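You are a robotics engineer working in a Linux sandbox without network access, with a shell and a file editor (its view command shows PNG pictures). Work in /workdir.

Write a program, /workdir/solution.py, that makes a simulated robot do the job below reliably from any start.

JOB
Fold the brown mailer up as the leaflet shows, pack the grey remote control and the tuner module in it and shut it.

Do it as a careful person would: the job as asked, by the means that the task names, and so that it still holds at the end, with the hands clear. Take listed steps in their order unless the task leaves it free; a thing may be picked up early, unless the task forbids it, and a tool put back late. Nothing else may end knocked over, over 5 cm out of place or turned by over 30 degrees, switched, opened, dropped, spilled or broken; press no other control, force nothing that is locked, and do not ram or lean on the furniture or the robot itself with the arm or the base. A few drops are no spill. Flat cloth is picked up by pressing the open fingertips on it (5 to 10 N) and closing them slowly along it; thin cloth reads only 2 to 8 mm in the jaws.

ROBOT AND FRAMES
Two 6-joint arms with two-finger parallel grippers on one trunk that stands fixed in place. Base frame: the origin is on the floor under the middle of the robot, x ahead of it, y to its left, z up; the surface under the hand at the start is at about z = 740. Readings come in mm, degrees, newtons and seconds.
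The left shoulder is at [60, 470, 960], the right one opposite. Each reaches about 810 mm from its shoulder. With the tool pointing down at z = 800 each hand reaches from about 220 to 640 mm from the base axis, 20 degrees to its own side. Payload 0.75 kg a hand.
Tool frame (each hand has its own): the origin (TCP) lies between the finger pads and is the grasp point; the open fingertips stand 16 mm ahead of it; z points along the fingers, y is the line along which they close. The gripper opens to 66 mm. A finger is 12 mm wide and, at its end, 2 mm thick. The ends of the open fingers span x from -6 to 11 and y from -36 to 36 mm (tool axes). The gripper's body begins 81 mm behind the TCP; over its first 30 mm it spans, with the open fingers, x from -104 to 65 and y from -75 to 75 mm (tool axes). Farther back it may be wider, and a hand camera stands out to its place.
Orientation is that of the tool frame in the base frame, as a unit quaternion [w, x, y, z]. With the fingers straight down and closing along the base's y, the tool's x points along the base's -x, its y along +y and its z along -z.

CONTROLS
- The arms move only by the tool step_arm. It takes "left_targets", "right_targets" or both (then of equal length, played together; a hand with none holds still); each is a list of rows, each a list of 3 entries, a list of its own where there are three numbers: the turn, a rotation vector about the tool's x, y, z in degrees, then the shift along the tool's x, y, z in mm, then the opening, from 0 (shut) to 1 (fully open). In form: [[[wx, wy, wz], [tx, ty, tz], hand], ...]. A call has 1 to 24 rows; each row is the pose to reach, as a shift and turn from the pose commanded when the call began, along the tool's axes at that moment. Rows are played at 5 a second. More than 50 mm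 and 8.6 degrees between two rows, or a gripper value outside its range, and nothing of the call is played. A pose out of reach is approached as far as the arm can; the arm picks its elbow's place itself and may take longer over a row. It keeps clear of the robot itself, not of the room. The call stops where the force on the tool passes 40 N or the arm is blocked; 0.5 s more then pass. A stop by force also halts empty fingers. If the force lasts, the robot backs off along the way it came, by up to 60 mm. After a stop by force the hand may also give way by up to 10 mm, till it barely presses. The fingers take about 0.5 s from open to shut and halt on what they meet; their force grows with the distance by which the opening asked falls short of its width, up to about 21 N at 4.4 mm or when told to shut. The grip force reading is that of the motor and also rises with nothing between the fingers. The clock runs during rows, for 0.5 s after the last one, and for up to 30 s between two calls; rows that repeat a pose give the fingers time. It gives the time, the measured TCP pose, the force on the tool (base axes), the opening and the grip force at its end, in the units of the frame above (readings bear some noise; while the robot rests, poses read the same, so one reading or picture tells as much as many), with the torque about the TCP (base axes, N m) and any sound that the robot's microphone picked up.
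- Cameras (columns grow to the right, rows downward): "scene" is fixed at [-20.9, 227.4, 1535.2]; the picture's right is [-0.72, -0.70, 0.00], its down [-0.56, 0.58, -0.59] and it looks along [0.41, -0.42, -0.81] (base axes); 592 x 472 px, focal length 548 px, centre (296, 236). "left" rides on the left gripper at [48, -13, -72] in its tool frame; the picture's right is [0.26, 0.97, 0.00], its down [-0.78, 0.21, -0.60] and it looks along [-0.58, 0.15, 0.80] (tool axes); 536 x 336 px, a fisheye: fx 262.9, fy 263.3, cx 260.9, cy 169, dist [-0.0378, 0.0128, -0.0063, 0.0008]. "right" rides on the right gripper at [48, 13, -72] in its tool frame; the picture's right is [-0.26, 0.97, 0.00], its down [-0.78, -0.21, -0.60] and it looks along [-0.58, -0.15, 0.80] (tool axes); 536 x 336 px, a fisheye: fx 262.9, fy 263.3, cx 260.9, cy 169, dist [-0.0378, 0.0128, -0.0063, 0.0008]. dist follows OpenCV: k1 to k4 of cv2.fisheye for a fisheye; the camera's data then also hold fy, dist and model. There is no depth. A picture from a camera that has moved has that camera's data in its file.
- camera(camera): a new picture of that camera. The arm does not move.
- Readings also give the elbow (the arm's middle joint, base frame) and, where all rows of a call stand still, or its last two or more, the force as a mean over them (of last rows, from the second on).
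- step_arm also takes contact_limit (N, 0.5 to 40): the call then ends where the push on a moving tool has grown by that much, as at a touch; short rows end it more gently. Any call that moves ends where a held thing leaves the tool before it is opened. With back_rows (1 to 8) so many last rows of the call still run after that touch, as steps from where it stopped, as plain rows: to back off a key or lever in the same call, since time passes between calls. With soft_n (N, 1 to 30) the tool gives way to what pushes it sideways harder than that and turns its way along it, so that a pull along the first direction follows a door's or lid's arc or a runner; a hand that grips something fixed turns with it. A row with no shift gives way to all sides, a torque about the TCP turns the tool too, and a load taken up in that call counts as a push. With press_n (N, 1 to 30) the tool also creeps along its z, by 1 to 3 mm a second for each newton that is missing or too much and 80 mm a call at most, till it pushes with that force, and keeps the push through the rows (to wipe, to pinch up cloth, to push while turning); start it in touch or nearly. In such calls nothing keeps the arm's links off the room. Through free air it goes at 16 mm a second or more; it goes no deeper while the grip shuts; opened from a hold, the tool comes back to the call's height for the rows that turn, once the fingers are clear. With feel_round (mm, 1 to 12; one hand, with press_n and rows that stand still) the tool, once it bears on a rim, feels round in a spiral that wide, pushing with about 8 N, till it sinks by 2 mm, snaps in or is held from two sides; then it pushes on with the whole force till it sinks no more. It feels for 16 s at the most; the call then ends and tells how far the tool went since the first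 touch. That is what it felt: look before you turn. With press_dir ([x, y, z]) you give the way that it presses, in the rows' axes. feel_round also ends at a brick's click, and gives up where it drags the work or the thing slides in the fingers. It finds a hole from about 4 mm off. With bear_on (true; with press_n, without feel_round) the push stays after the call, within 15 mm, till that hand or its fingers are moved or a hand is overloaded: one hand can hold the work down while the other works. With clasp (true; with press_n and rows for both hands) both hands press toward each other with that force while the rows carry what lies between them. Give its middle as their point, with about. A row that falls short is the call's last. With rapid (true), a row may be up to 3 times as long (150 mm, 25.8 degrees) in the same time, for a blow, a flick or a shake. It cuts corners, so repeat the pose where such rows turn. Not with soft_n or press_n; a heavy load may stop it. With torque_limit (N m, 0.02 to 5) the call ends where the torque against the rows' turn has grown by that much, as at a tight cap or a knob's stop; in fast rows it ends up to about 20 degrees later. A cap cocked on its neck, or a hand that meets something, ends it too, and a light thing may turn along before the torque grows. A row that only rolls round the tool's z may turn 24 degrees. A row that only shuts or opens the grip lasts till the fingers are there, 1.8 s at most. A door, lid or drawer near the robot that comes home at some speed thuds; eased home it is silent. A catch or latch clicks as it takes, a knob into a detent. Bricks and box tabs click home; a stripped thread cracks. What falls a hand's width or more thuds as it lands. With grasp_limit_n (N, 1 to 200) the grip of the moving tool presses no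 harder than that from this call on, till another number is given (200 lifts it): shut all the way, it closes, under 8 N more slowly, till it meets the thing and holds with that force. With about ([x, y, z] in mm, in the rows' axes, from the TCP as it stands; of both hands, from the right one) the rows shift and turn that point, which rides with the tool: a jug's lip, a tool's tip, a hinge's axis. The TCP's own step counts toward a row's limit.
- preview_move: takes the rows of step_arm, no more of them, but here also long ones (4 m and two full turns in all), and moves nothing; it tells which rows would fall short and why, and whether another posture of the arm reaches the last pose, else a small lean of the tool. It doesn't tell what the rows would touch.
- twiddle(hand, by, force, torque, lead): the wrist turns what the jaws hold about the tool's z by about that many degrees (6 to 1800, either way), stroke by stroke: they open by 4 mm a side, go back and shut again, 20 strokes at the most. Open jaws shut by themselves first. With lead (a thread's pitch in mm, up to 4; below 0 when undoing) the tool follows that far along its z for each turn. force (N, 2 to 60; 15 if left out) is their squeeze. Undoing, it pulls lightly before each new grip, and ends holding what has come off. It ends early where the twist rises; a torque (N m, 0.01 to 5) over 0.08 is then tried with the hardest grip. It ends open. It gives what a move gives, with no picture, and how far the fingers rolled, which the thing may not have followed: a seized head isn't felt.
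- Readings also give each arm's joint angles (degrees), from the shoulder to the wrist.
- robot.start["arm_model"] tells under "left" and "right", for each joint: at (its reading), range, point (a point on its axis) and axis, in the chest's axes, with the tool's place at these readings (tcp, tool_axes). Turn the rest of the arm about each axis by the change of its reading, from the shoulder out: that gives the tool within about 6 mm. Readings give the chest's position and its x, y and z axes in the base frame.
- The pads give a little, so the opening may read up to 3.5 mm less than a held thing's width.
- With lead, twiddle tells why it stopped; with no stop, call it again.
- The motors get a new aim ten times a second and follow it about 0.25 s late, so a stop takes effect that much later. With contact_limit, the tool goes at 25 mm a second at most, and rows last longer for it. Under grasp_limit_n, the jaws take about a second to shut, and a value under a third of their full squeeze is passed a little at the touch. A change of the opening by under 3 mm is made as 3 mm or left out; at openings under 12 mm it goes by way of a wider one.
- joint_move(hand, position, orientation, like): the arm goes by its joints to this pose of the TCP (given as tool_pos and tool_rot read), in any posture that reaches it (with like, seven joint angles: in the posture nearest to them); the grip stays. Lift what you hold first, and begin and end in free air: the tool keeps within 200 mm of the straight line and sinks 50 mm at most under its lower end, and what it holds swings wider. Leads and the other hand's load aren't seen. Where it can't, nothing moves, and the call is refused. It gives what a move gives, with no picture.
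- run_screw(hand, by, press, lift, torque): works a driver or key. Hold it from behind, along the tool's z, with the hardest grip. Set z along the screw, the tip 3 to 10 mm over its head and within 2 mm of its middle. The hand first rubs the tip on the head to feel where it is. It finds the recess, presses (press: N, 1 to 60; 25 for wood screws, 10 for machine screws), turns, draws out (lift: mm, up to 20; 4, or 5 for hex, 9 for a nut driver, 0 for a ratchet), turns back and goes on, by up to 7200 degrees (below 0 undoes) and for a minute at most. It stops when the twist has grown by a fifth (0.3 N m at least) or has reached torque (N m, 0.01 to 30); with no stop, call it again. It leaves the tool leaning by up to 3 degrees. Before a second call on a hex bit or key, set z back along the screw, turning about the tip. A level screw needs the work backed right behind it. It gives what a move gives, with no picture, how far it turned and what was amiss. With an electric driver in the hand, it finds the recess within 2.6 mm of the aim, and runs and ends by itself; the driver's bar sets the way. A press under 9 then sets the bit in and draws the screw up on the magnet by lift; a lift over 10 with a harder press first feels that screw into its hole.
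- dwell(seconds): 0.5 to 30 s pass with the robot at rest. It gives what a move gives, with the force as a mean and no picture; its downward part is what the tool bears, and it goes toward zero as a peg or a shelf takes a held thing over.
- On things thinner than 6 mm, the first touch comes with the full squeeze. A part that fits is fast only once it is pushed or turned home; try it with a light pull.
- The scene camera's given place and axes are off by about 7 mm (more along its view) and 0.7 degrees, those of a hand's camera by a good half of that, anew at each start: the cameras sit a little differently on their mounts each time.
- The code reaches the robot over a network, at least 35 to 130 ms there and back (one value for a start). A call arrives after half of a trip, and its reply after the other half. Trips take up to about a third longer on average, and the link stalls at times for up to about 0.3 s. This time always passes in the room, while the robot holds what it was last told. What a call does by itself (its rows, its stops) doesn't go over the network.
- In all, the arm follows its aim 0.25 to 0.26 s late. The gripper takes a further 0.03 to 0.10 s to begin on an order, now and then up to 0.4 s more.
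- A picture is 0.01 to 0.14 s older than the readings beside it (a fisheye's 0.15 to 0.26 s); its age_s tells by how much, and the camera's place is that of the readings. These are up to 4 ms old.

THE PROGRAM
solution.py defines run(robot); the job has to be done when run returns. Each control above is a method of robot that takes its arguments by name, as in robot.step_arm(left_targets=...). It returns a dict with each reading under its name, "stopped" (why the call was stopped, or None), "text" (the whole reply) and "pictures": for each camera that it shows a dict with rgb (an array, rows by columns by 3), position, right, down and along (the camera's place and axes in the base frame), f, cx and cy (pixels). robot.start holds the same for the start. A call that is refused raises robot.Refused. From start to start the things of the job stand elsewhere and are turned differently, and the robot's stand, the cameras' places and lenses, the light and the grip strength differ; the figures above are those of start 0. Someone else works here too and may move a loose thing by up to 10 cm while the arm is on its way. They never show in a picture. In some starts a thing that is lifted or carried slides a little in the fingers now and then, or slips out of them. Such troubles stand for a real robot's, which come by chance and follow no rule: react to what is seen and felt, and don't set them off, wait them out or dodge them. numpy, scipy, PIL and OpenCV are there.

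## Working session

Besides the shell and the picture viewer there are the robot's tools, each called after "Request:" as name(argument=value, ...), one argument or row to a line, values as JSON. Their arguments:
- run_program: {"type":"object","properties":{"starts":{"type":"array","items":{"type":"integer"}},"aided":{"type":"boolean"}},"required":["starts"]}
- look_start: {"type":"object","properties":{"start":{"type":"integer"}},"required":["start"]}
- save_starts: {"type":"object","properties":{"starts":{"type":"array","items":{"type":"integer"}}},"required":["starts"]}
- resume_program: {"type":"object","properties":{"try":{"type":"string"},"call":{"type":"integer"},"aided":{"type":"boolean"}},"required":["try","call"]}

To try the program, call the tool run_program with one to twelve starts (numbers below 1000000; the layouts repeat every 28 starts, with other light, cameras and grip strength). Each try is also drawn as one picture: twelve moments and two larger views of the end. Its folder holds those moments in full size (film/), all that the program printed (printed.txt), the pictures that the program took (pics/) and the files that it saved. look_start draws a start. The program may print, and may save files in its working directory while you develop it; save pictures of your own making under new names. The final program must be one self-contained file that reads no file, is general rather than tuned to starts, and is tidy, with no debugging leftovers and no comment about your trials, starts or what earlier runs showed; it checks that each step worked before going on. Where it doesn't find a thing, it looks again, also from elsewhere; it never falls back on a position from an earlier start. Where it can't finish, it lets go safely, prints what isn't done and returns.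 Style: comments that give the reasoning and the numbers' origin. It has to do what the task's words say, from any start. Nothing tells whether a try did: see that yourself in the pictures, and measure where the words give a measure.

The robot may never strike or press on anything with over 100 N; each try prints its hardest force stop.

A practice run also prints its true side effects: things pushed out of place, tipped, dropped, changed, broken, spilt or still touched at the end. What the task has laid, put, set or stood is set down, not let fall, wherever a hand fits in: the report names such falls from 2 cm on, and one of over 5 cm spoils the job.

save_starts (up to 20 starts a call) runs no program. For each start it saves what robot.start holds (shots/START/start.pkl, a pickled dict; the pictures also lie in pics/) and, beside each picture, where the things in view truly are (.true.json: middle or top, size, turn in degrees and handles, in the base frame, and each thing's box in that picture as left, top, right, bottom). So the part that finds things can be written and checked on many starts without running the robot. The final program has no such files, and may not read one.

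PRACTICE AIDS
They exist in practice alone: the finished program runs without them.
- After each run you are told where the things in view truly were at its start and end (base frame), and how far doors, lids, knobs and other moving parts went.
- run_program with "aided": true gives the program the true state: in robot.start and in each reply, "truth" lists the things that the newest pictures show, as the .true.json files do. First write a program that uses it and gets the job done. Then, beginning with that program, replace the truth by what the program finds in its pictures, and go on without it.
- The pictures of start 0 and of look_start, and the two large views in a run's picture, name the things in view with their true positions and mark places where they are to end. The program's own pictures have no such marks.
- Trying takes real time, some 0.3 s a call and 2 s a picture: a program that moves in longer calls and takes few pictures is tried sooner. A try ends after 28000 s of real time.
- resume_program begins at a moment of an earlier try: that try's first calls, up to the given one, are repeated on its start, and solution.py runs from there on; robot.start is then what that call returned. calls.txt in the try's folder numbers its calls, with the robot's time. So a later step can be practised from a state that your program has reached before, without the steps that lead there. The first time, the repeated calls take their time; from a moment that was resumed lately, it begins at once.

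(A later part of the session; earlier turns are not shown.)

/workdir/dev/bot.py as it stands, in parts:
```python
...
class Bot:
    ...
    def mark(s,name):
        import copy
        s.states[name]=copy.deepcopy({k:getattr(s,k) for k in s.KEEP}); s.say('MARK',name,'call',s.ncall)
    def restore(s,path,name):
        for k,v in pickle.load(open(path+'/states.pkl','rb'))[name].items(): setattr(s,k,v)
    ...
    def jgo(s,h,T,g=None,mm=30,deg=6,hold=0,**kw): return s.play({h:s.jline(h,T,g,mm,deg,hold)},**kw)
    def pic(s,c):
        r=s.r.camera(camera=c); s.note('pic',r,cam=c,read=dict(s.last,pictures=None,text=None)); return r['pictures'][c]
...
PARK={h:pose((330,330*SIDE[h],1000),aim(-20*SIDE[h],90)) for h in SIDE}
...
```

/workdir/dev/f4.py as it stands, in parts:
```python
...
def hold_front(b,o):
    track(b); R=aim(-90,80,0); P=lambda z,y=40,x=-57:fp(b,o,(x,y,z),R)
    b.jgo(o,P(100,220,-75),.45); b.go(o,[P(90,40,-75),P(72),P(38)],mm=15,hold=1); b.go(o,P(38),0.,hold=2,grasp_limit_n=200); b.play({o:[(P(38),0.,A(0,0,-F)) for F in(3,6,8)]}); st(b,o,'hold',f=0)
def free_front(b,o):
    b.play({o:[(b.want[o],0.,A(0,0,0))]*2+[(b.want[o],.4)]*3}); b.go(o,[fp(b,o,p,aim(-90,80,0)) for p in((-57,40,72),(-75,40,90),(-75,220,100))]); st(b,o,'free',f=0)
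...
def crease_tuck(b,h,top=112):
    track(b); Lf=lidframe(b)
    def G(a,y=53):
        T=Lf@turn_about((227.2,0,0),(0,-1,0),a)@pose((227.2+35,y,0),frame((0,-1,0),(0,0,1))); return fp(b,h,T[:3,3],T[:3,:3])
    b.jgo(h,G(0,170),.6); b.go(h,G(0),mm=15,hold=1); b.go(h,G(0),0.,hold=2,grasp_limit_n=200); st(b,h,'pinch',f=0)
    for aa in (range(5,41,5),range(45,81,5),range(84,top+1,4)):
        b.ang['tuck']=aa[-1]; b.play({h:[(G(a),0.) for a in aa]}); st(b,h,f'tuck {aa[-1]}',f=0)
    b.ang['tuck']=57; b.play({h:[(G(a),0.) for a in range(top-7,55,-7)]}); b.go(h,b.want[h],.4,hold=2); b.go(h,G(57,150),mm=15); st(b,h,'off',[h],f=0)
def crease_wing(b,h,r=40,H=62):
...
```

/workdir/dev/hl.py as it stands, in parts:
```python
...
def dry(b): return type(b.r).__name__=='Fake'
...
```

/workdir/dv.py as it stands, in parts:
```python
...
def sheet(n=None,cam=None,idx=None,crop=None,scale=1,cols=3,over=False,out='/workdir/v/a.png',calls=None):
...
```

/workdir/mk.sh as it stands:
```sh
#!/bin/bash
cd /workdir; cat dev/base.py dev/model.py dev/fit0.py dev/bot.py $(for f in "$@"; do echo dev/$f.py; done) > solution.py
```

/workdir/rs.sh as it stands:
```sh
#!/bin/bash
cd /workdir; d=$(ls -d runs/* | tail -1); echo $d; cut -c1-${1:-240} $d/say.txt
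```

View /workdir/v/a.png

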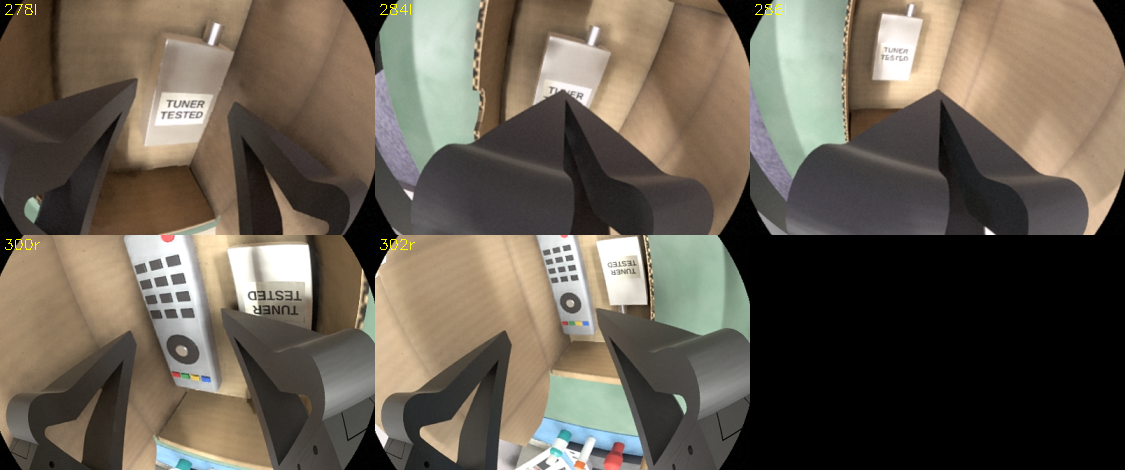

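```bash
cd /workdir; cat > dev/m.py <<'E'
def main(b):
    b.restore('/workdir/runs/066_start10','packed'); b.ang.update(b.tang); h,o='right','left'
    if not dry(b): b.pic('scene')
    hold_front(b,o); crease_tuck(b,h); b.mark('tuck'); crease_wing(b,h); b.mark('wingR'); free_front(b,o); h,o=o,h
    b.jgo(o,PARK[o]); hold_front(b,o); crease_wing(b,h); b.pic('scene'); b.mark('wings')
E
./mk.sh hl f1 f2 f3 f4 m; python3 dry.py 10 66 packed
```

```text
313 ['crease_tuck:560', 'main:575'] 8 rroot/wingR:-1@7 
314 ['crease_tuck:561', 'main:575'] 8 rroot/wingR:0@0 
324 ['crease_wing:570', 'main:575'] 8 rroot/wingR:3@6 rroot/lid:3@6 
341 ['crease_wing:570', 'main:576'] 8 lroot/wingL:3@6 lroot/lid:3@6 
dry ok 34 calls
```

Request:
resume_program(
  try="066_start10",
  call=304,
  aided=true,
)

```text
start 10: the program ran to its end; ended at 661 s after 43 calls; force stops 0; side effects: mailer front is still touched; picture: runs/067_start10/film.png
truly, at the start (base frame, mm): brown mailer middle [372.0, -4.0, 741.0], turned -90.0 degrees; grey remote control middle [371.0, -353.0, 749.0], turned 87.0 degrees; brown mailer inside top [376.0, -3.0, 743.0], turned -90.0 degrees; tuner module middle [395.0, 300.0, 748.0], turned 51.0 degrees; brown mailer right front ear middle [287.0, -119.0, 741.0], turned to -0.0 degrees (shut 90.0, open 0.0); brown mailer right outer wall middle [372.0, -128.0, 741.0], turned to -0.0 degrees (shut 90.0, open 0.0); brown mailer right wall top middle [373.0, -161.0, 741.0], turned to 0.0 degrees (shut 90.0, open 0.0); brown mailer right inner wall middle [373.0, -195.0, 741.0], turned to 0.0 degrees (shut 90.0, open 0.0); brown mailer left front ear middle [285.0, 111.0, 741.0], turned to -0.0 degrees (shut 90.0, open 0.0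); brown mailer front wall middle [285.0, -4.0, 741.0], turned to 0.0 degrees (shut 90.0, open 0.0); brown mailer left outer wall middle [371.0, 120.0, 741.0], turned to -0.0 degrees (shut 90.0, open 0.0); brown mailer right back ear middle [458.0, -118.0, 741.0], turned to 0.0 degrees (shut 90.0, open 0.0); brown mailer left wall top middle [370.0, 154.0, 741.0], turned to 0.0 degrees (shut 90.0, open 0.0); brown mailer left inner wall middle [370.0, 188.0, 741.0], turned to 0.0 degrees (shut 90.0, open 0.0); brown mailer back wall middle [459.0, -3.0, 741.0], turned to -0.0 degrees (shut 90.0, open 0.0); brown mailer left back ear middle [456.0, 112.0, 741.0], turned to 0.0 degrees (shut 90.0, open 0.0)
truly, at the end (base frame, mm): brown mailer middle [401.0, -9.0, 741.0], turned -95.0 degrees; grey remote control middle [432.0, -12.0, 752.0], turned 176.0 degrees; tuner module middle [370.0, -10.0, 751.0], turned -1.0 degrees; brown mailer front wall middle [344.0, -5.0, 772.0], turned to 90.0 degrees (shut 90.0, open 0.0); brown mailer right front ear middle [362.0, -97.0, 771.0], turned to 89.5 degrees (shut 90.0, open 0.0); brown mailer right inner wall middle [394.0, -95.0, 773.0], turned to 95.7 degrees (shut 90.0, open 0.0); brown mailer right wall top middle [393.0, -99.0, 803.0], turned to 83.5 degrees (shut 90.0, open 0.0); brown mailer right outer wall middle [393.0, -102.0, 772.0], turned to 89.6 degrees (shut 90.0, open 0.0); brown mailer left lid wing middle [442.0, 69.0, 858.0], turned to 92.3 degrees (shut 90.0, open 0.0); brown mailer left wall top middle [408.0, 81.0, 802.0], turned to 93.2 degrees (shut 90.0, open 0.0); brown mailer right lid wing middle [429.0, -95.0, 858.0], turned to 88.1 degrees (shut 90.0, open 0.0); brown mailer back wall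 middle [457.0, -14.0, 772.0], turned to 90.0 degrees (shut 90.0, open 0.0); brown mailer left outer wall middle [408.0, 84.0, 772.0], turned to 89.6 degrees (shut 90.0, open 0.0); brown mailer left inner wall middle [408.0, 77.0, 772.0], turned to 86.1 degrees (shut 90.0, open 0.0); brown mailer lid middle [458.0, -14.0, 857.0], turned to -0.8 degrees (shut 90.0, open 0.0); brown mailer tuck flap middle [437.0, -12.0, 929.0], turned to 52.9 degrees (shut 90.0, open 0.0)
truly, parts that move: brown mailer right front ear turns from 90 (shut) to 0 (open) degrees: -0 at the start, -0 to 89.5 on the way, 89.5 at the end; brown mailer right outer wall turns from 90 (shut) to 0 (open) degrees: -0 at the start, -0 to 89.6 on the way, 89.6 at the end; brown mailer right wall top turns from 90 (shut) to 0 (open) degrees: 0 at the start, 0 to 83.9 on the way, 83.5 at the end; brown mailer right inner wall turns from 90 (shut) to 0 (open) degrees: 0 at the start, 0 to 95.7 on the way, 95.7 at the end; brown mailer left front ear turns from 90 (shut) to 0 (open) degrees: -0 at the start, -0 to 89.5 on the way, 89.5 at the end; brown mailer front wall turns from 90 (shut) to 0 (open) degrees: 0 at the start, 0 to 91.3 on the way, 90 at the end; brown mailer left outer wall turns from 90 (shut) to 0 (open) degrees: -0 at the start, -0 to 89.6 on the way, 89.6 at the end; brown mailer right back ear turns from 90 (shut) to 0 (open) degrees: 0 at the start, 0 to 89.5 on the way, 89.5 at the end
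```

```bash
cd /workdir; ./rs.sh 150; python3 -c "
from dv import *
sheet(None,cols=4,scale=.6)"
```

```text
runs/067_start10
hold l #309 tip [-56.2  41.4  37.3] F [-1  1 13] w 2.2 fearL=90 outerL=90 topL=94 innerL=86 fearR=90 outerR=90 topR=84 innerR=96 front=90 back=89 lid=
pinch r #312 tip [ 61.1  51.8 204.8] F [-6 -4  1] w 2.2 lid=-2 B [394.  -8.] -4
tuck 40 r #313 tip [ 36.2  50.2 200.4] F [ 2  2 -2] w 2.5 lid=2 tuck=31 B [395.  -7.] -3
tuck 80 r #314 tip [ 23.3  50.5 181.4] F [-2 -1  5] w 2.2 tuck=74 B [396.  -7.] -3
tuck 112 r #315 tip [ 23.7  50.2 163.8] F [-8 -4  7] w 2.2 tuck=105 wingR=-7 B [396.  -7.] -3
off r #319 tip [ 31.8 148.6 190.2] F [ 6  3 -5] w 26.0 back=90 lid=1 tuck=53 wingR=-1 B [396.  -7.] -3
MARK tuck call 319
behind r #322 tip [ 73.9 119.4 122.6] F [-7 -3  4] w 66.1  B [396.  -7.] -3
wing 40 r #323 tip [ 32.5 116.5 119.4] F [10  0 -5] w 65.5 front=91 back=91 lid=5 wingR=21 B [396.  -7.] -3
wing 94 r #324 tip [ 19.   84.9 121.9] F [-5 -7  3] w 65.8 lid=3 wingR=86 B [395.  -6.] -3
wing 142 r #325 tip [ 29.9  52.2 123.6] F [-7 -6  3] w 66.1 front=90 lid=-2 wingR=139 B [396.  -6.] -3
flat r #327 tip [ 47.2  49.1 119.4] F [3 2 0] w 6.4 lid=1 wingR=172 B [396.  -6.] -3
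off r #329 tip [ 15.8 151.7 122.6] F [ 5  2 -6] w 65.5 back=90 lid=-1 wingR=92 B [396.  -6.] -3
MARK wingR call 329
free l #331 tip [-74.  220.   97.6] F [ 5 -4 -4] w 26.0  B [396.  -6.] -3
hold r #336 tip [-56.   41.6  35.8] F [ 1  2 12] w 2.2 topL=93 wingR=90 B [398.  -6.] -3
behind l #339 tip [ 74.9 120.2 122.8] F [-7  2  2] w 66.1  B [398.  -6.] -3
wing 40 l #340 tip [ 32.7 117.3 118. ] F [10  0 -7] w 65.5 front=91 back=91 lid=4 wingL=20 wingR=89 B [398.  -6.] -3
wing 94 l #341 tip [ 22.7  88.4 122.6] F [-4  7  2] w 65.5 wingL=77 wingR=88 B [400.  -8.] -4
wing 142 l #342 tip [ 34.3  54.5 125.2] F [-6  6  3] w 66.1 front=90 back=90 lid=-2 wingL=136 B [401. -10.] -5
flat l #344 tip [ 51.2  51.6 117.8] F [ 6 -2  0] w 6.2 lid=-1 wingL=172 B [401.  -9.] -5
off l #346 tip [ 16.2 151.9 122.6] F [ 8 -2 -6] w 66.1 wingL=92 B [401.  -9.] -5
MARK wings call 347
```

View /workdir/v/a.png

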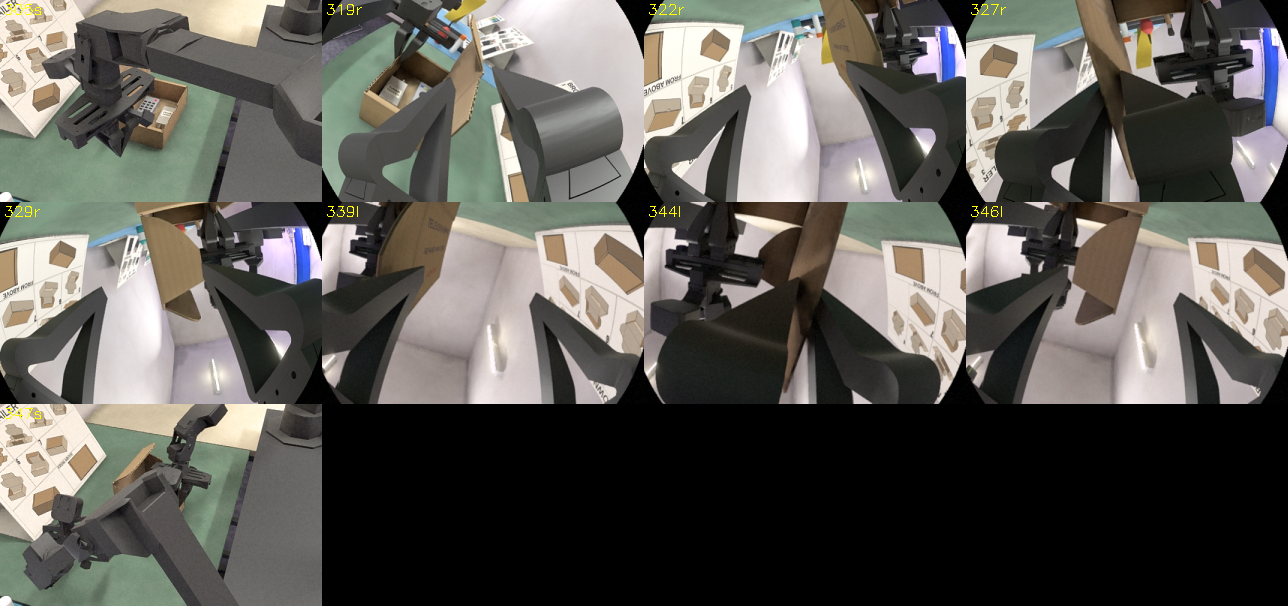

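```bash
cd /workdir && ls && wc -l dev/*.py && cat dev/base.py dev/model.py
```

```text
an1.py
an2.py
an3.py
cam0.py
clear.py
dev
dq.py
dry.py
dv.py
mk.sh
pics
rs.sh
runs
shots
side.py
solution.py
srch.py
start0
tools.py
tr.py
v
   54 dev/base.py
  172 dev/bot.py
   17 dev/e1.py
   21 dev/e2.py
    8 dev/e3.py
    6 dev/e4.py
   13 dev/e5.py
   33 dev/e6.py
   15 dev/e7.py
   43 dev/e8.py
   40 dev/e8b.py
   11 dev/e9.py
   62 dev/f1.py
   34 dev/f2.py
   50 dev/f3.py
   40 dev/f4.py
   45 dev/fit0.py
   47 dev/hl.py
    5 dev/m.py
   67 dev/model.py
  783 total
import numpy as np, cv2, pickle, time
from scipy.spatial.transform import Rotation as Rot
from scipy.optimize import least_squares
A=lambda *a: np.array(a,float)
def unit(v):
    v=np.asarray(v,float); return v/np.linalg.norm(v)
def rot(axis,deg): return Rot.from_rotvec(unit(axis)*deg,degrees=True).as_matrix()
def rotvec(R): return Rot.from_matrix(R).as_rotvec(degrees=True)
def fromvec(w): return Rot.from_rotvec(w,degrees=True).as_matrix()
def pose(p=(0,0,0),R=None):
    T=np.eye(4); T[:3,3]=p
    if R is not None: T[:3,:3]=R
    return T
inv=np.linalg.inv
def xf(T,P): return np.asarray(P,float)@T[:3,:3].T+T[:3,3]
def turn_about(p,axis,deg):
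    R=rot(axis,deg); return pose(np.asarray(p,float)-R@np.asarray(p,float),R)
def frame(z,y):
    z=unit(z); y=np.asarray(y,float); y=unit(y-z*(y@z)); return np.c_[np.cross(y,z),y,z]
def q2R(q): return Rot.from_quat([q[1],q[2],q[3],q[0]]).as_matrix()
def blend(T0,T1,s):
    return pose(T0[:3,3]+s*(T1[:3,3]-T0[:3,3]),T0[:3,:3]@fromvec(s*rotvec(T0[:3,:3].T@T1[:3,:3])))
SIDE={'left':1,'right':-1}
def rx(a): c,s=np.cos(a),np.sin(a); return np.array([[1,0,0],[0,c,-s],[0,s,c]])
def ry(a): c,s=np.cos(a),np.sin(a); return np.array([[c,0,s],[0,1,0],[-s,0,c]])
def rz(a): c,s=np.cos(a),np.sin(a); return np.array([[c,-s,0],[s,c,0],[0,0,1]])
UP,UPF,FORE,HAND=299.9,59.4,300.0,199.8
def fk(h,q,full=False):
    """q: six joint angles in degrees"""
    s=SIDE[h]; a=np.radians(q); p0=A(60,470*s,960)
    R1=rz(-s*a[0]); R2=R1@ry(a[1]); p1=p0+R2@A(UPF,0,UP); R3=R2@ry(a[2]); p2=p1+R3@A(0,0,FORE)
    R4=R3@rz(-s*a[3]); R5=R4@ry(a[4]); R6=R5@rz(-s*a[5]); p3=p2+R6@A(0,0,HAND)
    T=pose(p3,R6)
    if full: return T,[p0,p0,p1,p2,p2,p2],[-s*R1[:,2],R2[:,1],R3[:,1],-s*R4[:,2],R5[:,1],-s*R6[:,2]],[R1,R2,R3,R4,R5,R6]
    return T
def joints(r,h): return np.array(r[h+'_joint angles'])[[0,1,3,4,5,6]]
def read_pose(r,h): return pose(r[h+'_tool_pos'],q2R(r[h+'_tool_rot']))
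QLO=A(-175,-104,2,-175,6,-175); QHI=A(175,70,178,175,126,175)
def ik(h,T,near=None):
    s=SIDE[h]; w=T[:3,3]-HAND*T[:3,2]-A(60,470*s,960)
    a0=-s*np.arctan2(w[1],w[0]); r=np.hypot(w[0],w[1]); d=np.linalg.norm(w); L=np.hypot(UP,UPF); o=np.arctan2(UPF,UP)
    c=(d*d-L*L-FORE*FORE)/(2*L*FORE)
    if abs(c)>1: return None
    e=np.arccos(c); a1=np.arctan2(r,w[2])-np.arctan2(FORE*np.sin(e),L+FORE*c)-o; a2=e+o
    M=(rz(-s*a0)@ry(a1+a2)).T@T[:3,:3]
    b=np.arccos(np.clip(M[2,2],-1,1)); f=np.arctan2(M[1,2],M[0,2]); g=np.arctan2(M[2,1],-M[2,0])
    out=[]
    for ff,bb,gg in((f,b,g),(f+np.pi,-b,g+np.pi)):
        q=np.degrees([a0,a1,a2,-s*ff,bb,-s*gg]); q=(q+180)%360-180; out.append(q)
    return out[0]
def margin(q): return -99 if q is None else float(min((q-QLO).min(),(QHI-q).min()))
def aim(head,pitch,roll=0.):
    """tool pointing along heading (deg from +x), pitch below level; roll 0 = jaws level, camera below/behind"""
    return rz(np.radians(head))@ry(np.radians(90+pitch))@rz(np.radians(roll))
TABLE=740.; CARD=2.8
def _mirror(P): return [(x,-y) for x,y in P]
def _back(P): return [(-x,y) for x,y in P]
def _sym(P): return P+_mirror(P)[::-1]
_EAR=[(60.5,90),(60.5,140),(63,143),(99.5,143),(113.3,118.5),(115.3,90)]
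PANELS={'floor':(None,None,None,_sym([(-56.4,93.3),(56.4,93.3)])),
 'front':('floor',(-56.4,0),(0,1),_sym([(-107.5,0.1),(-108.8,5),(-112.5,8.7),(-117.5,10),(-117.5,90),(-56.4,90)])),
 'back':('floor',(56.4,0),(0,-1),_sym([(56.4,90),(117.6,90)])),
 'lid':('back',(117.6,0),(0,-1),_sym([(117.6,82.4),(227.2,82.4)])),
 'tuck':('lid',(227.2,0),(0,-1),_sym([(227.2,78.5),(260,78.5),(268.4,76.8),(275.6,72),(280.3,65),(282,56.5)]))}
for _n,_s in(('L',1),('R',-1)):
    _m=(lambda P:P) if _s>0 else _mirror
    PANELS['fear'+_n]=('front',(0,90*_s),(_s,0),_m(_back(_EAR)))
    PANELS['bear'+_n]=('back',(0,90*_s),(_s,0),_m(_EAR))
    PANELS['outer'+_n]=('floor',(0,93.3*_s),(_s,0),_m([(-58,93.3),(-58,154.4),(58,154.4),(58,93.3)]))
    PANELS['top'+_n]=('outer'+_n,(0,154.4*_s),(_s,0),_m([(-54,154.4),(-54,161.2),(54,161.2),(54,154.4)]))
    PANELS['inner'+_n]=('top'+_n,(0,161.2*_s),(_s,0),_m([(-54,161.2),(-51,221),(-40,221),(-38,224),(-21,224),(-19,221),(19,221),(21,224),(38,224),(40,221),(51,221),(54,161.2)]))
    PANELS['wing'+_n]=('lid',(0,82.4*_s),(_s,0),_m([(120.7,82.4),(122.3,92),(127.5,103.5),(136.5,114),(149.5,125),(166,135),(202.5,135),(220.5,82.4)]))
HINGES=[n for n in PANELS if n!='floor']
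def panel_poses(B,ang):
    """B: pose of the box frame (origin on the table under the floor's middle)"""
    T={'floor':B@pose((0,0,CARD/2))}
    for n in HINGES:
        par,p,a,_=PANELS[n]; T[n]=T[par]@turn_about((*p,0),(*a,0),ang.get(n,0.))
    return T
def box_pose(x,y,yaw): return pose((x,y,TABLE),rz(np.radians(yaw)))
def cam_pose(pic):
    U,_,V=np.linalg.svd(np.c_[pic['right'],pic['down'],pic['along']]); return pose(pic['position'],U@V)
def lens(pic,q):
    if 'dist' in pic:
        r=np.hypot(q[...,0],q[...,1])+1e-9; th=np.arctan2(r,q[...,2]); k=pic['dist']; t2=th*th
        td=th*(1+t2*(k[0]+t2*(k[1]+t2*(k[2]+t2*k[3]))))
        return np.stack([pic['f']*td*q[...,0]/r+pic['cx'],pic['fy']*td*q[...,1]/r+pic['cy']],-1)
    z=np.maximum(q[...,2],1.)
    return np.stack([pic['f']*q[...,0]/z+pic['cx'],pic['f']*q[...,1]/z+pic['cy']],-1)
def project(pic,C,P): return lens(pic,(np.asarray(P,float)-C[:3,3])@C[:3,:3])
def rays(pic,uv):
    uv=np.asarray(uv,float); x=(uv[...,0]-pic['cx'])/pic['f']; y=(uv[...,1]-pic['cy'])/pic.get('fy',pic['f'])
    if 'dist' not in pic:
        d=np.stack([x,y,np.ones_like(x)],-1); return d/np.linalg.norm(d,axis=-1,keepdims=True)
    td=np.hypot(x,y)+1e-9; th=td.copy(); k=pic['dist']
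    for _ in range(6): t2=th*th; th=td/(1+t2*(k[0]+t2*(k[1]+t2*(k[2]+t2*k[3]))))
    return np.stack([np.sin(th)*x/td,np.sin(th)*y/td,np.cos(th)],-1)
def dense(P,step=3.):
    P=np.array(P,float); out=[]
    for a,b in zip(P,np.roll(P,-1,0)):
        n=int(np.linalg.norm(b-a)/step)+1; out+=[a+(b-a)*k/n for k in range(n)]
    return np.array(out)
def overlay(pic,C,B,ang,scale=1,col=(0,255,255),im=None):
    if im is None: im=cv2.resize(pic['rgb'][...,::-1],None,fx=scale,fy=scale,interpolation=cv2.INTER_CUBIC)
    T=panel_poses(B,ang)
    for n in PANELS:
        P=dense(PANELS[n][3]); P=xf(T[n],np.c_[P,np.full(len(P),CARD/2)]); q=(P-C[:3,3])@C[:3,:3]
        uv=(lens(pic,q)+.5)*scale-.5; ok=q[:,2]>5
        for i in range(len(P)):
            if ok[i] and ok[i-1] and abs(uv[i]).max()<5000: cv2.line(im,tuple((uv[i-1]*16).astype(int)),tuple((uv[i]*16).astype(int)),col,1,cv2.LINE_AA,4)
    return im
TNAME={'front':'front wall','back':'back wall','lid':'lid','tuck':'tuck flap'}
for _n,_w in(('L','left'),('R','right')):
    for _k,_v in dict(fear='front ear',bear='back ear',outer='outer wall',top='wall top',inner='inner wall',wing='lid wing').items(): TNAME[_k+_n]=_w+' '+_v
def true_box(truth,ang=None):
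    T={t['name']:t for t in (truth['things'] if isinstance(truth,dict) else truth)}; ang=dict(ang or {})
    for n in HINGES:
        t=T.get('brown mailer '+TNAME[n])
        if t: ang[n]=t['now']
    m=T.get('brown mailer')
    return (box_pose(m['centre'][0],m['centre'][1],m['yaw']+90) if m else None),ang
```

```bash
cd /workdir && cat dev/bot.py dev/hl.py
```

```text
MOUNT={h:pose((48,-12.8*s,-71.7),Rot.from_matrix(A([.256*s,-.775,-.577],[.967,.206*s,.153*s],[0,-.597,.802])).as_matrix()) for h,s in SIDE.items()}
FRICTION=A(.22,.6,.35,.15,.25,.15)
STIFF=A(.75,4.7,4.,.19,.7,.19)
def give(h,q,F):
    T,P,Ax,_=fk(h,q,True); tip=xf(T,(0,0,16))
    return np.array([np.cross(a,tip-p)@F/1000 for a,p in zip(Ax,P)])/STIFF
def grav(h,q):
    T,P,Ax,R=fk(h,q,True); pts=[((P[1]+P[2])/2,.8,1),(P[2]+(P[3]-P[2])*.45,.75,2),(P[3]+T[:3,2]*90,.9,4)]
    return np.array([0]+[sum(m*((c[0]-P[j][0])*Ax[j][1]-(c[1]-P[j][1])*Ax[j][0]) for c,m,k in pts if k>=j)*9.81e-3 for j in range(1,5)]+[0])
PRIOR=A(.7,.7,.7,3,3,3, 8,8,8,.6,.6,.6, 3,3,6,.4,.4,.4, .01,.1,.15,.6,.4,.01)
def true_tool(h,x,q,T,g=None):
    g=grav(h,q) if g is None else g
    S=A(60,470*SIDE[h],960); R=fromvec(x[9:12])
    return pose(S-R@S+x[6:9],R)@fk(h,q+x[:6]+g*x[18:24])@inv(fk(h,q))@T
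def mount(h,x): return MOUNT[h]@pose(x[12:15],fromvec(x[15:18]))
def err6(E): return np.r_[E[:3,3],rotvec(E[:3,:3])]
class Bot:
    def __init__(s,robot):
        s.r=robot; s.last=robot.start; s.log=[]; s.ncall=0
        s.cmd={h:read_pose(s.last,h) for h in SIDE}
        s.grip={h:1.0 for h in SIDE}; s.x={h:np.zeros(24) for h in SIDE}
        s.want={h:s.cmd[h] for h in SIDE}; s.qw={h:s.q(h) for h in SIDE}; s.lead={h:np.zeros(6) for h in SIDE}
        s.F={}; s.views=[]; s.B=None; s.ang={}; s.tang={}; s.tB=None; s.lines=[]; s.states={}
    KEEP=('F','cmd','grip','x','want','qw','lead','views','B','ang','tang','tB','ncall','last')
    def mark(s,name):
        import copy
        s.states[name]=copy.deepcopy({k:getattr(s,k) for k in s.KEEP}); s.say('MARK',name,'call',s.ncall)
    def restore(s,path,name):
        for k,v in pickle.load(open(path+'/states.pkl','rb'))[name].items(): setattr(s,k,v)
    def say(s,*a): s.lines.append(' '.join(str(np.round(x,1)) if isinstance(x,(np.ndarray,float)) else str(x) for x in a))
    def save(s):
        pickle.dump(s.log,open('log.pkl','wb')); pickle.dump(s.states,open('states.pkl','wb')); open('say.txt','w').write('\n'.join(s.lines)+'\n')
    def q(s,h): return joints(s.last,h)
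    def tool(s,h): return true_tool(h,s.x[h],s.q(h),read_pose(s.last,h))
    def to_read(s,h,T,near):
        R=T
        for _ in range(4):
            q=ik(h,R,near)
            if q is None: return None
            R=R@inv(true_tool(h,s.x[h],q,R))@T
        return ik(h,R,near)
    def note(s,kind,r,**k):
        s.ncall+=1
        if r.get('truth'):
            B,s.tang=true_box(r['truth'],s.tang); s.tB=s.tB if B is None else B
        s.log.append(dict(kind=kind,r={a:b for a,b in r.items() if a!='text'},want=dict(s.want),tool={h:s.tool(h) for h in SIDE},grip=dict(s.grip),x=dict(s.x),B=s.B,tB=s.tB,tang=dict(s.tang),ncall=s.ncall,**k))
    def play(s,paths,comp=1.,**kw):
        n=max(len(p) for p in paths.values()); plan={h:[] for h in paths}; paths={h:p+[p[-1]]*(n-len(p)) for h,p in paths.items()}
        now={h:(s.cmd[h],s.grip[h],s.want[h],s.qw[h],s.lead[h]) for h in paths}; F0={h:s.F.get(h,np.zeros(3)) for h in paths}
        def step(h,prev,T,g,F):
            q=s.to_read(h,T,prev[3])
            if margin(q)<1: raise RuntimeError(f'{h} cannot reach {T[:3,3].round()} {q} from {prev[3]}')
            lead=np.clip(prev[4]+4*(q-prev[3]),-FRICTION,FRICTION)
            return fk(h,q+comp*lead+give(h,q,F)),g,T,q,lead
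        for i in range(n):
            goal={h:(p[i][0],p[i][1],p[i][2] if len(p[i])>2 else np.zeros(3)) for h,p in paths.items()}; m=1
            for h in paths:
                e=step(h,now[h],*goal[h]); d=err6(inv(now[h][0])@e[0])
                if abs(e[3]-now[h][3]).max()>100: raise RuntimeError(f'{h} wrist flip {e[3]} {now[h][3]}')
                m=max(m,int(max(np.linalg.norm(d[:3])/42,np.linalg.norm(d[3:])/8,abs(e[3]-now[h][3]).max()/14))+1)
            for h,(T,g,F) in goal.items():
                T0=now[h][2]
                for k in range(1,m+1): now[h]=step(h,now[h],blend(T0,T,k/m),g,F0[h]+(F-F0[h])*k/m); plan[h].append(now[h])
                F0[h]=F
        n=len(plan[h]); s.F.update(F0)
        if type(s.r).__name__=='Fake': s.r.check(s,plan)
        i=0
        while i<n:
            args={}
            for h,p in plan.items():
                I=inv(s.cmd[h]); args[h+'_targets']=[[rotvec((I@e[0])[:3,:3]).tolist(),(I@e[0])[:3,3].tolist(),float(e[1])] for e in p[i:i+24]]
            r=s.r.step_arm(**args,**kw); s.last=r; i+=24
            for h,p in plan.items():
                s.cmd[h],s.grip[h],s.want[h],s.qw[h],s.lead[h]=p[min(i-1,n-1)]
                if 'press_n' in kw: s.sync(h)
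            if r['stopped']:
                for h in SIDE: s.sync(h)
            s.note('move',r)
            if r['stopped']: s.say('STOP',r['stopped']); break
            for k in r:
                if 'out of reach' in k: raise RuntimeError(k[:5]+r[k])
                if 'sound' in k or 'heard' in k: s.say('SOUND',k,r[k])
            extra=[l for l in r['text'].split('\n') if not l.startswith(('t:','left','right','chest','truth','stops so far'))]
            if extra: s.say('TEXT',extra)
        return r
    def load(s,h):
        q=s.q(h); T,P,Ax,_=fk(h,q,True); qc=ik(h,s.cmd[h]); tq=(qc-q-s.lead[h])*STIFF; d=xf(T,TIP)-P[0]
        return -SIDE[h]*tq[0]/np.hypot(*d[:2])*1000,tq
    def sync(s,h): s.cmd[h]=read_pose(s.last,h); s.want[h]=s.tool(h); s.qw[h]=ik(h,s.cmd[h],s.q(h)); s.lead[h]=np.zeros(6); s.F[h]=np.zeros(3)
    def line(s,h,Ts,g=None,mm=30,deg=6,hold=0):
        rows=[];T0=s.want[h];g=s.grip[h] if g is None else g
        for T in (Ts if isinstance(Ts,list) else [Ts]):
            n=int(max(np.linalg.norm(T[:3,3]-T0[:3,3])/mm,np.linalg.norm(rotvec(T0[:3,:3].T@T[:3,:3]))/deg))+1
            rows+=[(blend(T0,T,k/n),g) for k in range(1,n+1)]; T0=T
        return rows+[rows[-1]]*hold
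    def jline(s,h,T,g=None,mm=30,deg=6,hold=0):
        """straight in joint space"""
        g=s.grip[h] if g is None else g; q0=s.qw[h]; q1=s.to_read(h,T,q0)
        if margin(q1)<1: raise RuntimeError(f'{h} cannot reach {T[:3,3].round()} {q1}')
        Ts=[true_tool(h,s.x[h],q,fk(h,q)) for q in np.linspace(q0,q1,max(2,int(abs(q1-q0).max()/2)+2))]
        cost=np.cumsum([0]+[max(np.linalg.norm(b[:3,3]-a[:3,3])/mm,np.linalg.norm(rotvec(a[:3,:3].T@b[:3,:3]))/deg,1e-6) for a,b in zip(Ts,Ts[1:])])
        n=int(cost[-1])+1; u=np.interp(np.arange(1,n+1)/n*cost[-1],cost,np.linspace(0,1,len(Ts)))
        rows=[(true_tool(h,s.x[h],q,fk(h,q)),g) for q in q0+(q1-q0)*u[:,None]]
        return rows+[rows[-1]]*hold
    def go(s,h,Ts,g=None,mm=30,deg=6,hold=0,F=None,**kw):
        rows=s.line(h,Ts,g,mm,deg,hold)
        return s.play({h:rows if F is None else [r+(s.B[:3,:3]@A(*F),) for r in rows]},**kw)
    def jgo(s,h,T,g=None,mm=30,deg=6,hold=0,**kw): return s.play({h:s.jline(h,T,g,mm,deg,hold)},**kw)
    def pic(s,c):
        r=s.r.camera(camera=c); s.note('pic',r,cam=c,read=dict(s.last,pictures=None,text=None)); return r['pictures'][c]
    def cam(s,h,pic):
        T=cam_pose(pic)@inv(MOUNT[h]); return true_tool(h,s.x[h],s.q(h),T)@mount(h,s.x[h])
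    def show(s,h,tag=''):
        d=s.tool(h); c=s.want[h]; R=s.B[:3,:3].T
        s.say(tag,h[0],'#',s.ncall,'tip',xf(inv(s.B)@d,(2,0,16)),'err',R@(d[:3,3]-c[:3,3]),'F',R@s.last[h+'_ft_force'],'w',s.last[h+'_grip_width'],s.last[h+'_grasp_force'])
    def angles(s,tag=''):
        s.say(tag,'#',s.ncall,{k:round(v) for k,v in s.tang.items() if abs(v)>.5},None if s.tB is None else np.r_[s.tB[:2,3],np.degrees(np.arctan2(s.tB[1,0],s.tB[0,0]))])
    def add_view(s,h,pic):
        C,n,m,info=fit_view(pic,s.B,s.cam(h,pic),sum(v[0]==h for v in s.views)<3)
        s.say('view',h,n,m,err6(inv(s.cam(h,pic))@C))
        s.rms=0
        if n>60 and m<.35:
            cov=inv(info)+np.diag(A(.4,.4,.4,.12,.12,.12)**2); q=s.q(h)
            s.views.append((h,q,cam_pose(pic)@inv(MOUNT[h]),inv(s.B)@C,np.linalg.cholesky(inv(cov)).T,grav(h,q)))
            s.solve()
    def solve(s):
        B0=s.B
        def unpack(z): return B0@pose((z[0],z[1],0),rz(np.radians(z[2]))),{'left':z[3:27],'right':z[27:]}
        def res(z):
            B,x=unpack(z)
            return np.concatenate([W@err6(inv(B@C)@true_tool(h,x[h],q,T,g)@mount(h,x[h])) for h,q,T,C,W,g in s.views]+[x['left']/PRIOR,x['right']/PRIOR,z[:3]/A(30,30,5)])
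        r=least_squares(res,np.r_[0,0,0,s.x['left'],s.x['right']],loss='soft_l1',f_scale=2,x_scale=np.r_[5,5,1,PRIOR,PRIOR],max_nfev=8)
        s.B,s.x=unpack(r.x); s.rms=np.sqrt(np.mean(r.fun[:-51]**2))
        for h in SIDE: s.want[h]=true_tool(h,s.x[h],s.qw[h],fk(h,s.qw[h]))
def fit_view(pic,B,C0,coarse):
    mask=finger_mask(pic['rgb'])
    if coarse:
        f=cv2.GaussianBlur(pic['rgb'].astype(np.float32),(0,0),1); R=f[...,0]
        card=((R-f[...,1]>.06*R)&(f[...,1]-f[...,2]>.08*R)&(R>70)).astype(np.float32); M=cv2.GaussianBlur(np.where(mask,0,2*card-1).astype(np.float32),(0,0),3)
        Pi=xf(B,np.c_[OUT-8*OUTN,np.full(len(OUT),CARD)])[::3]; Po=xf(B,np.c_[OUT+8*OUTN,np.full(len(OUT),CARD)])[::3]; P=np.r_[Pi,Po]; sg=np.r_[np.ones(len(Pi)),-np.ones(len(Po))]
        best=[]
        for a in np.arange(-10,10.1,1.5):
          for b in np.arange(-10,10.1,1.5):
            for c in np.arange(-6,6.1,3):
                C=C0@pose(R=fromvec((a,b,c))); uv=project(pic,C,P); best.append((map_coordinates(M,uv.T[::-1],order=1)@sg,a,b,c))
        C0=C0@pose(R=fromvec(max(best)[1:]))
    x=np.zeros(6); mk=lambda x:C0@pose(x[:3],fromvec(x[3:]))
    for rad in (16,12,8,5,3,3):
        P,uv,n=flat_matches(pic,mk(x),B,rad,mask)
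        if len(P)<20: return C0,0,9,None
        f=lambda x:np.r_[((project(pic,mk(x),P)-uv)*n).sum(1),x[:3]/20*rad/3,x[3:]/6*rad/3]
        r=least_squares(f,x,loss='cauchy',f_scale=rad/5); x=r.x
    e=r.fun[:-6]
    return mk(x),len(e),float(np.median(abs(e))),r.jac.T@r.jac/1.0**2
TIP=A(2,0,16)
def at_tip(B,p,R,tip=TIP): return B@pose(np.asarray(p,float)-R@tip,R)
PARK={h:pose((330,330*SIDE[h],1000),aim(-20*SIDE[h],90)) for h in SIDE}
def calibrate(b):
    b.play({h:b.jline(h,PARK[h],1.) for h in SIDE})
    for h,s in SIDE.items():
        for x,y,z,hd,pt,rl in [(0,90,200,-20,90,0),(20,60,130,-40,75,70),(0,150,100,-90,55,0),(60,120,100,-110,60,-70),(60,80,110,-70,85,-80),(-60,100,100,-20,60,30),(0,20,100,-60,60,-90),(0,20,100,-60,60,90),(0,100,160,-60,80,0)]:
            T=pose(b.B[:3,3]+A(x,y*s,z),aim(hd*s,pt,rl*s))
            if margin(b.to_read(h,T,b.qw[h]))<3: b.say('skip',x,y,z); continue
            b.jgo(h,T,hold=2); b.add_view(h,b.pic(h))
        b.jgo(h,PARK[h])
        b.say(h,b.x[h],'rms',b.rms)
    b.say('B',b.B[:3,3],np.degrees(np.arctan2(b.B[1,0],b.B[0,0])))
def run(robot):
    b=Bot(robot)
    np.set_printoptions(suppress=True,linewidth=250)
    try: main(b)
    finally: b.save()
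def cs(a): return np.cos(np.radians(a)),np.sin(np.radians(a))
OTHER={'left':'right','right':'left'}; LR={'left':'L','right':'R'}
def dry(b): return type(b.r).__name__=='Fake'
def snap(b):
    if dry(b): b.r.snap(b)
def tipz(b,h,f=1):
    return xf(inv(b.B)@b.tool(h),A(2,f*SIDE[h]*(b.last[h+'_grip_width']/2+1),16.5))*[1,SIDE[h],1]
def st(b,h,tag='',pics=(),f=1):
    for c in pics: b.pic(c)
    now={k:round(v) for k,v in b.tang.items()}; old=getattr(b,'shown',{}); b.shown=now
    b.say(tag,h[0],'#%d'%b.ncall,'tip',tipz(b,h,f).round(1),'F',(b.B[:3,:3].T@b.last[h+'_ft_force']).round().astype(int),'w',b.last[h+'_grip_width'],' '.join(f'{k}={v}' for k,v in now.items() if v!=old.get(k,0)),'B',b.tB[:2,3].round(),round(np.degrees(np.arctan2(b.tB[1,0],b.tB[0,0]))))
def track(b):
    if not dry(b): b.B=b.tB.copy(); b.ang=dict(b.tang)
def fp(b,h,p,R,g=0.,f=0):
    """box-frame pose (given for the left side, mirrored for the right) putting the inner tip edge of finger f at p"""
    s=SIDE[h]; M=np.diag([1,s,1]); return at_tip(b.B,M@A(*p),M@R@M,A(2,f*s*33*g,16.5))
def force(b,h,F): return b.B[:3,:3]@(A(*F)*[1,SIDE[h],1])
def lowest(R,f):
    C=A(*[(x-2,f*y,0) for x in(-3.5,7.5) for y in(0,2)]); return -(C@R.T)[:,2].min()
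def up(b,h,dz,g=None):
    T=b.want[h].copy(); T[2,3]+=dz; b.go(h,T,g)
def park(b,h): up(b,h,80); b.jgo(h,PARK[h])
def hold_down(b,h,p,R=aim(-90,60,0),F=18,g=0.):
    b.jgo(h,fp(b,h,(p[0],p[1],p[2]+80),R),g)
    b.go(h,fp(b,h,(p[0],p[1],p[2]+6),R),mm=15)
    T=fp(b,h,p,R); b.play({h:[(T,g,A(0,0,-F*k)) for k in (.2,.4,.7,1)]}); st(b,h,'hold',f=0)
def let_go(b,h):
    b.play({h:[(b.want[h],b.grip[h],A(0,0,-12*k)) for k in (.6,.3,0)]}); up(b,h,80)
def scoop(b,h,edge,d,L,R,f=1,F=4,top=55,hold=18,back=.5):
    """friction lift of a flap of length L; returns P(a,z): finger pose a inward of the hinge"""
    d=A(*d,0); e=A(*edge,lowest(R,f)); n=np.cross(d,(0,0,1))
    P=lambda a,z,g=1.,lean=0,tilt=0: fp(b,h,e+d*(a+L)+A(0,0,z),rot(d,lean)@rot(n,tilt)@R,g,f)
    ff=lambda a: force(b,h,(d*cs(a)[0]-A(0,0,cs(a)[1]))*F*.7)
    b.jgo(h,P(-L-6,80),1.); b.go(h,P(-L-6,6),mm=15); b.go(h,[P(-L-6,-.5),P(-L-1,-.5)],mm=2); st(b,h,'scoop',f=f)
    o=OTHER[h]; brace=lambda k:(b.want[o],b.grip[o],A(0,0,-hold)-ff(0)*k*back)
    b.play({h:[(P(-L+2,-.5),0.,ff(0)*k) for k in(.3,.6,1)],o:[brace(k) for k in(.3,.6,1)]},grasp_limit_n=F); st(b,h,' shut',f=f)
    for aa in (range(1,13),range(13,22),range(22,37,2),range(39,top+1,3)):
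        b.play({h:[(P(-L*cs(a)[0]+2,L*cs(a)[1]),0.,ff(a)) for a in aa]}); st(b,h,f" {aa[-1]} {b.last[h+'_grasp_force']}",f=f)
    c,s=cs(top); b.play({h:[(P(-L*c-a,L*s+z),1.,ff(top)*k) for a,z,k in((0,2,.5),(5,6,0))],o:[brace(.5),brace(0)]},grasp_limit_n=200)
    b.go(h,P(-L-6,L*s+6),mm=15); st(b,h,' off',[h],f=f)
    return P
def fold(b,h,P,L,r,a1,g=.8,lean=0,tilt=0):
    b.go(h,[P(-L-6,8,g,0,tilt),P(-L+5,9,g,0,tilt)],g,mm=10); st(b,h,' under')
    def Q(a):
        c,s=cs(a); q=np.interp(a,[10,45],[L-5,r]); return P(-q*c-1.4*s,q*s-1.4*c,g,lean*np.clip((a-40)/70,0,1),tilt*np.clip((140-a)/60,0,1))
    b.go(h,[Q(a) for a in range(20,61,10)],mm=10); st(b,h,' up'); b.go(h,[Q(a) for a in range(70,91,10)],mm=10); st(b,h,' up')
    b.go(h,[Q(a) for a in range(100,a1+1,10)],mm=10,hold=2); st(b,h,' folded',[h])
```

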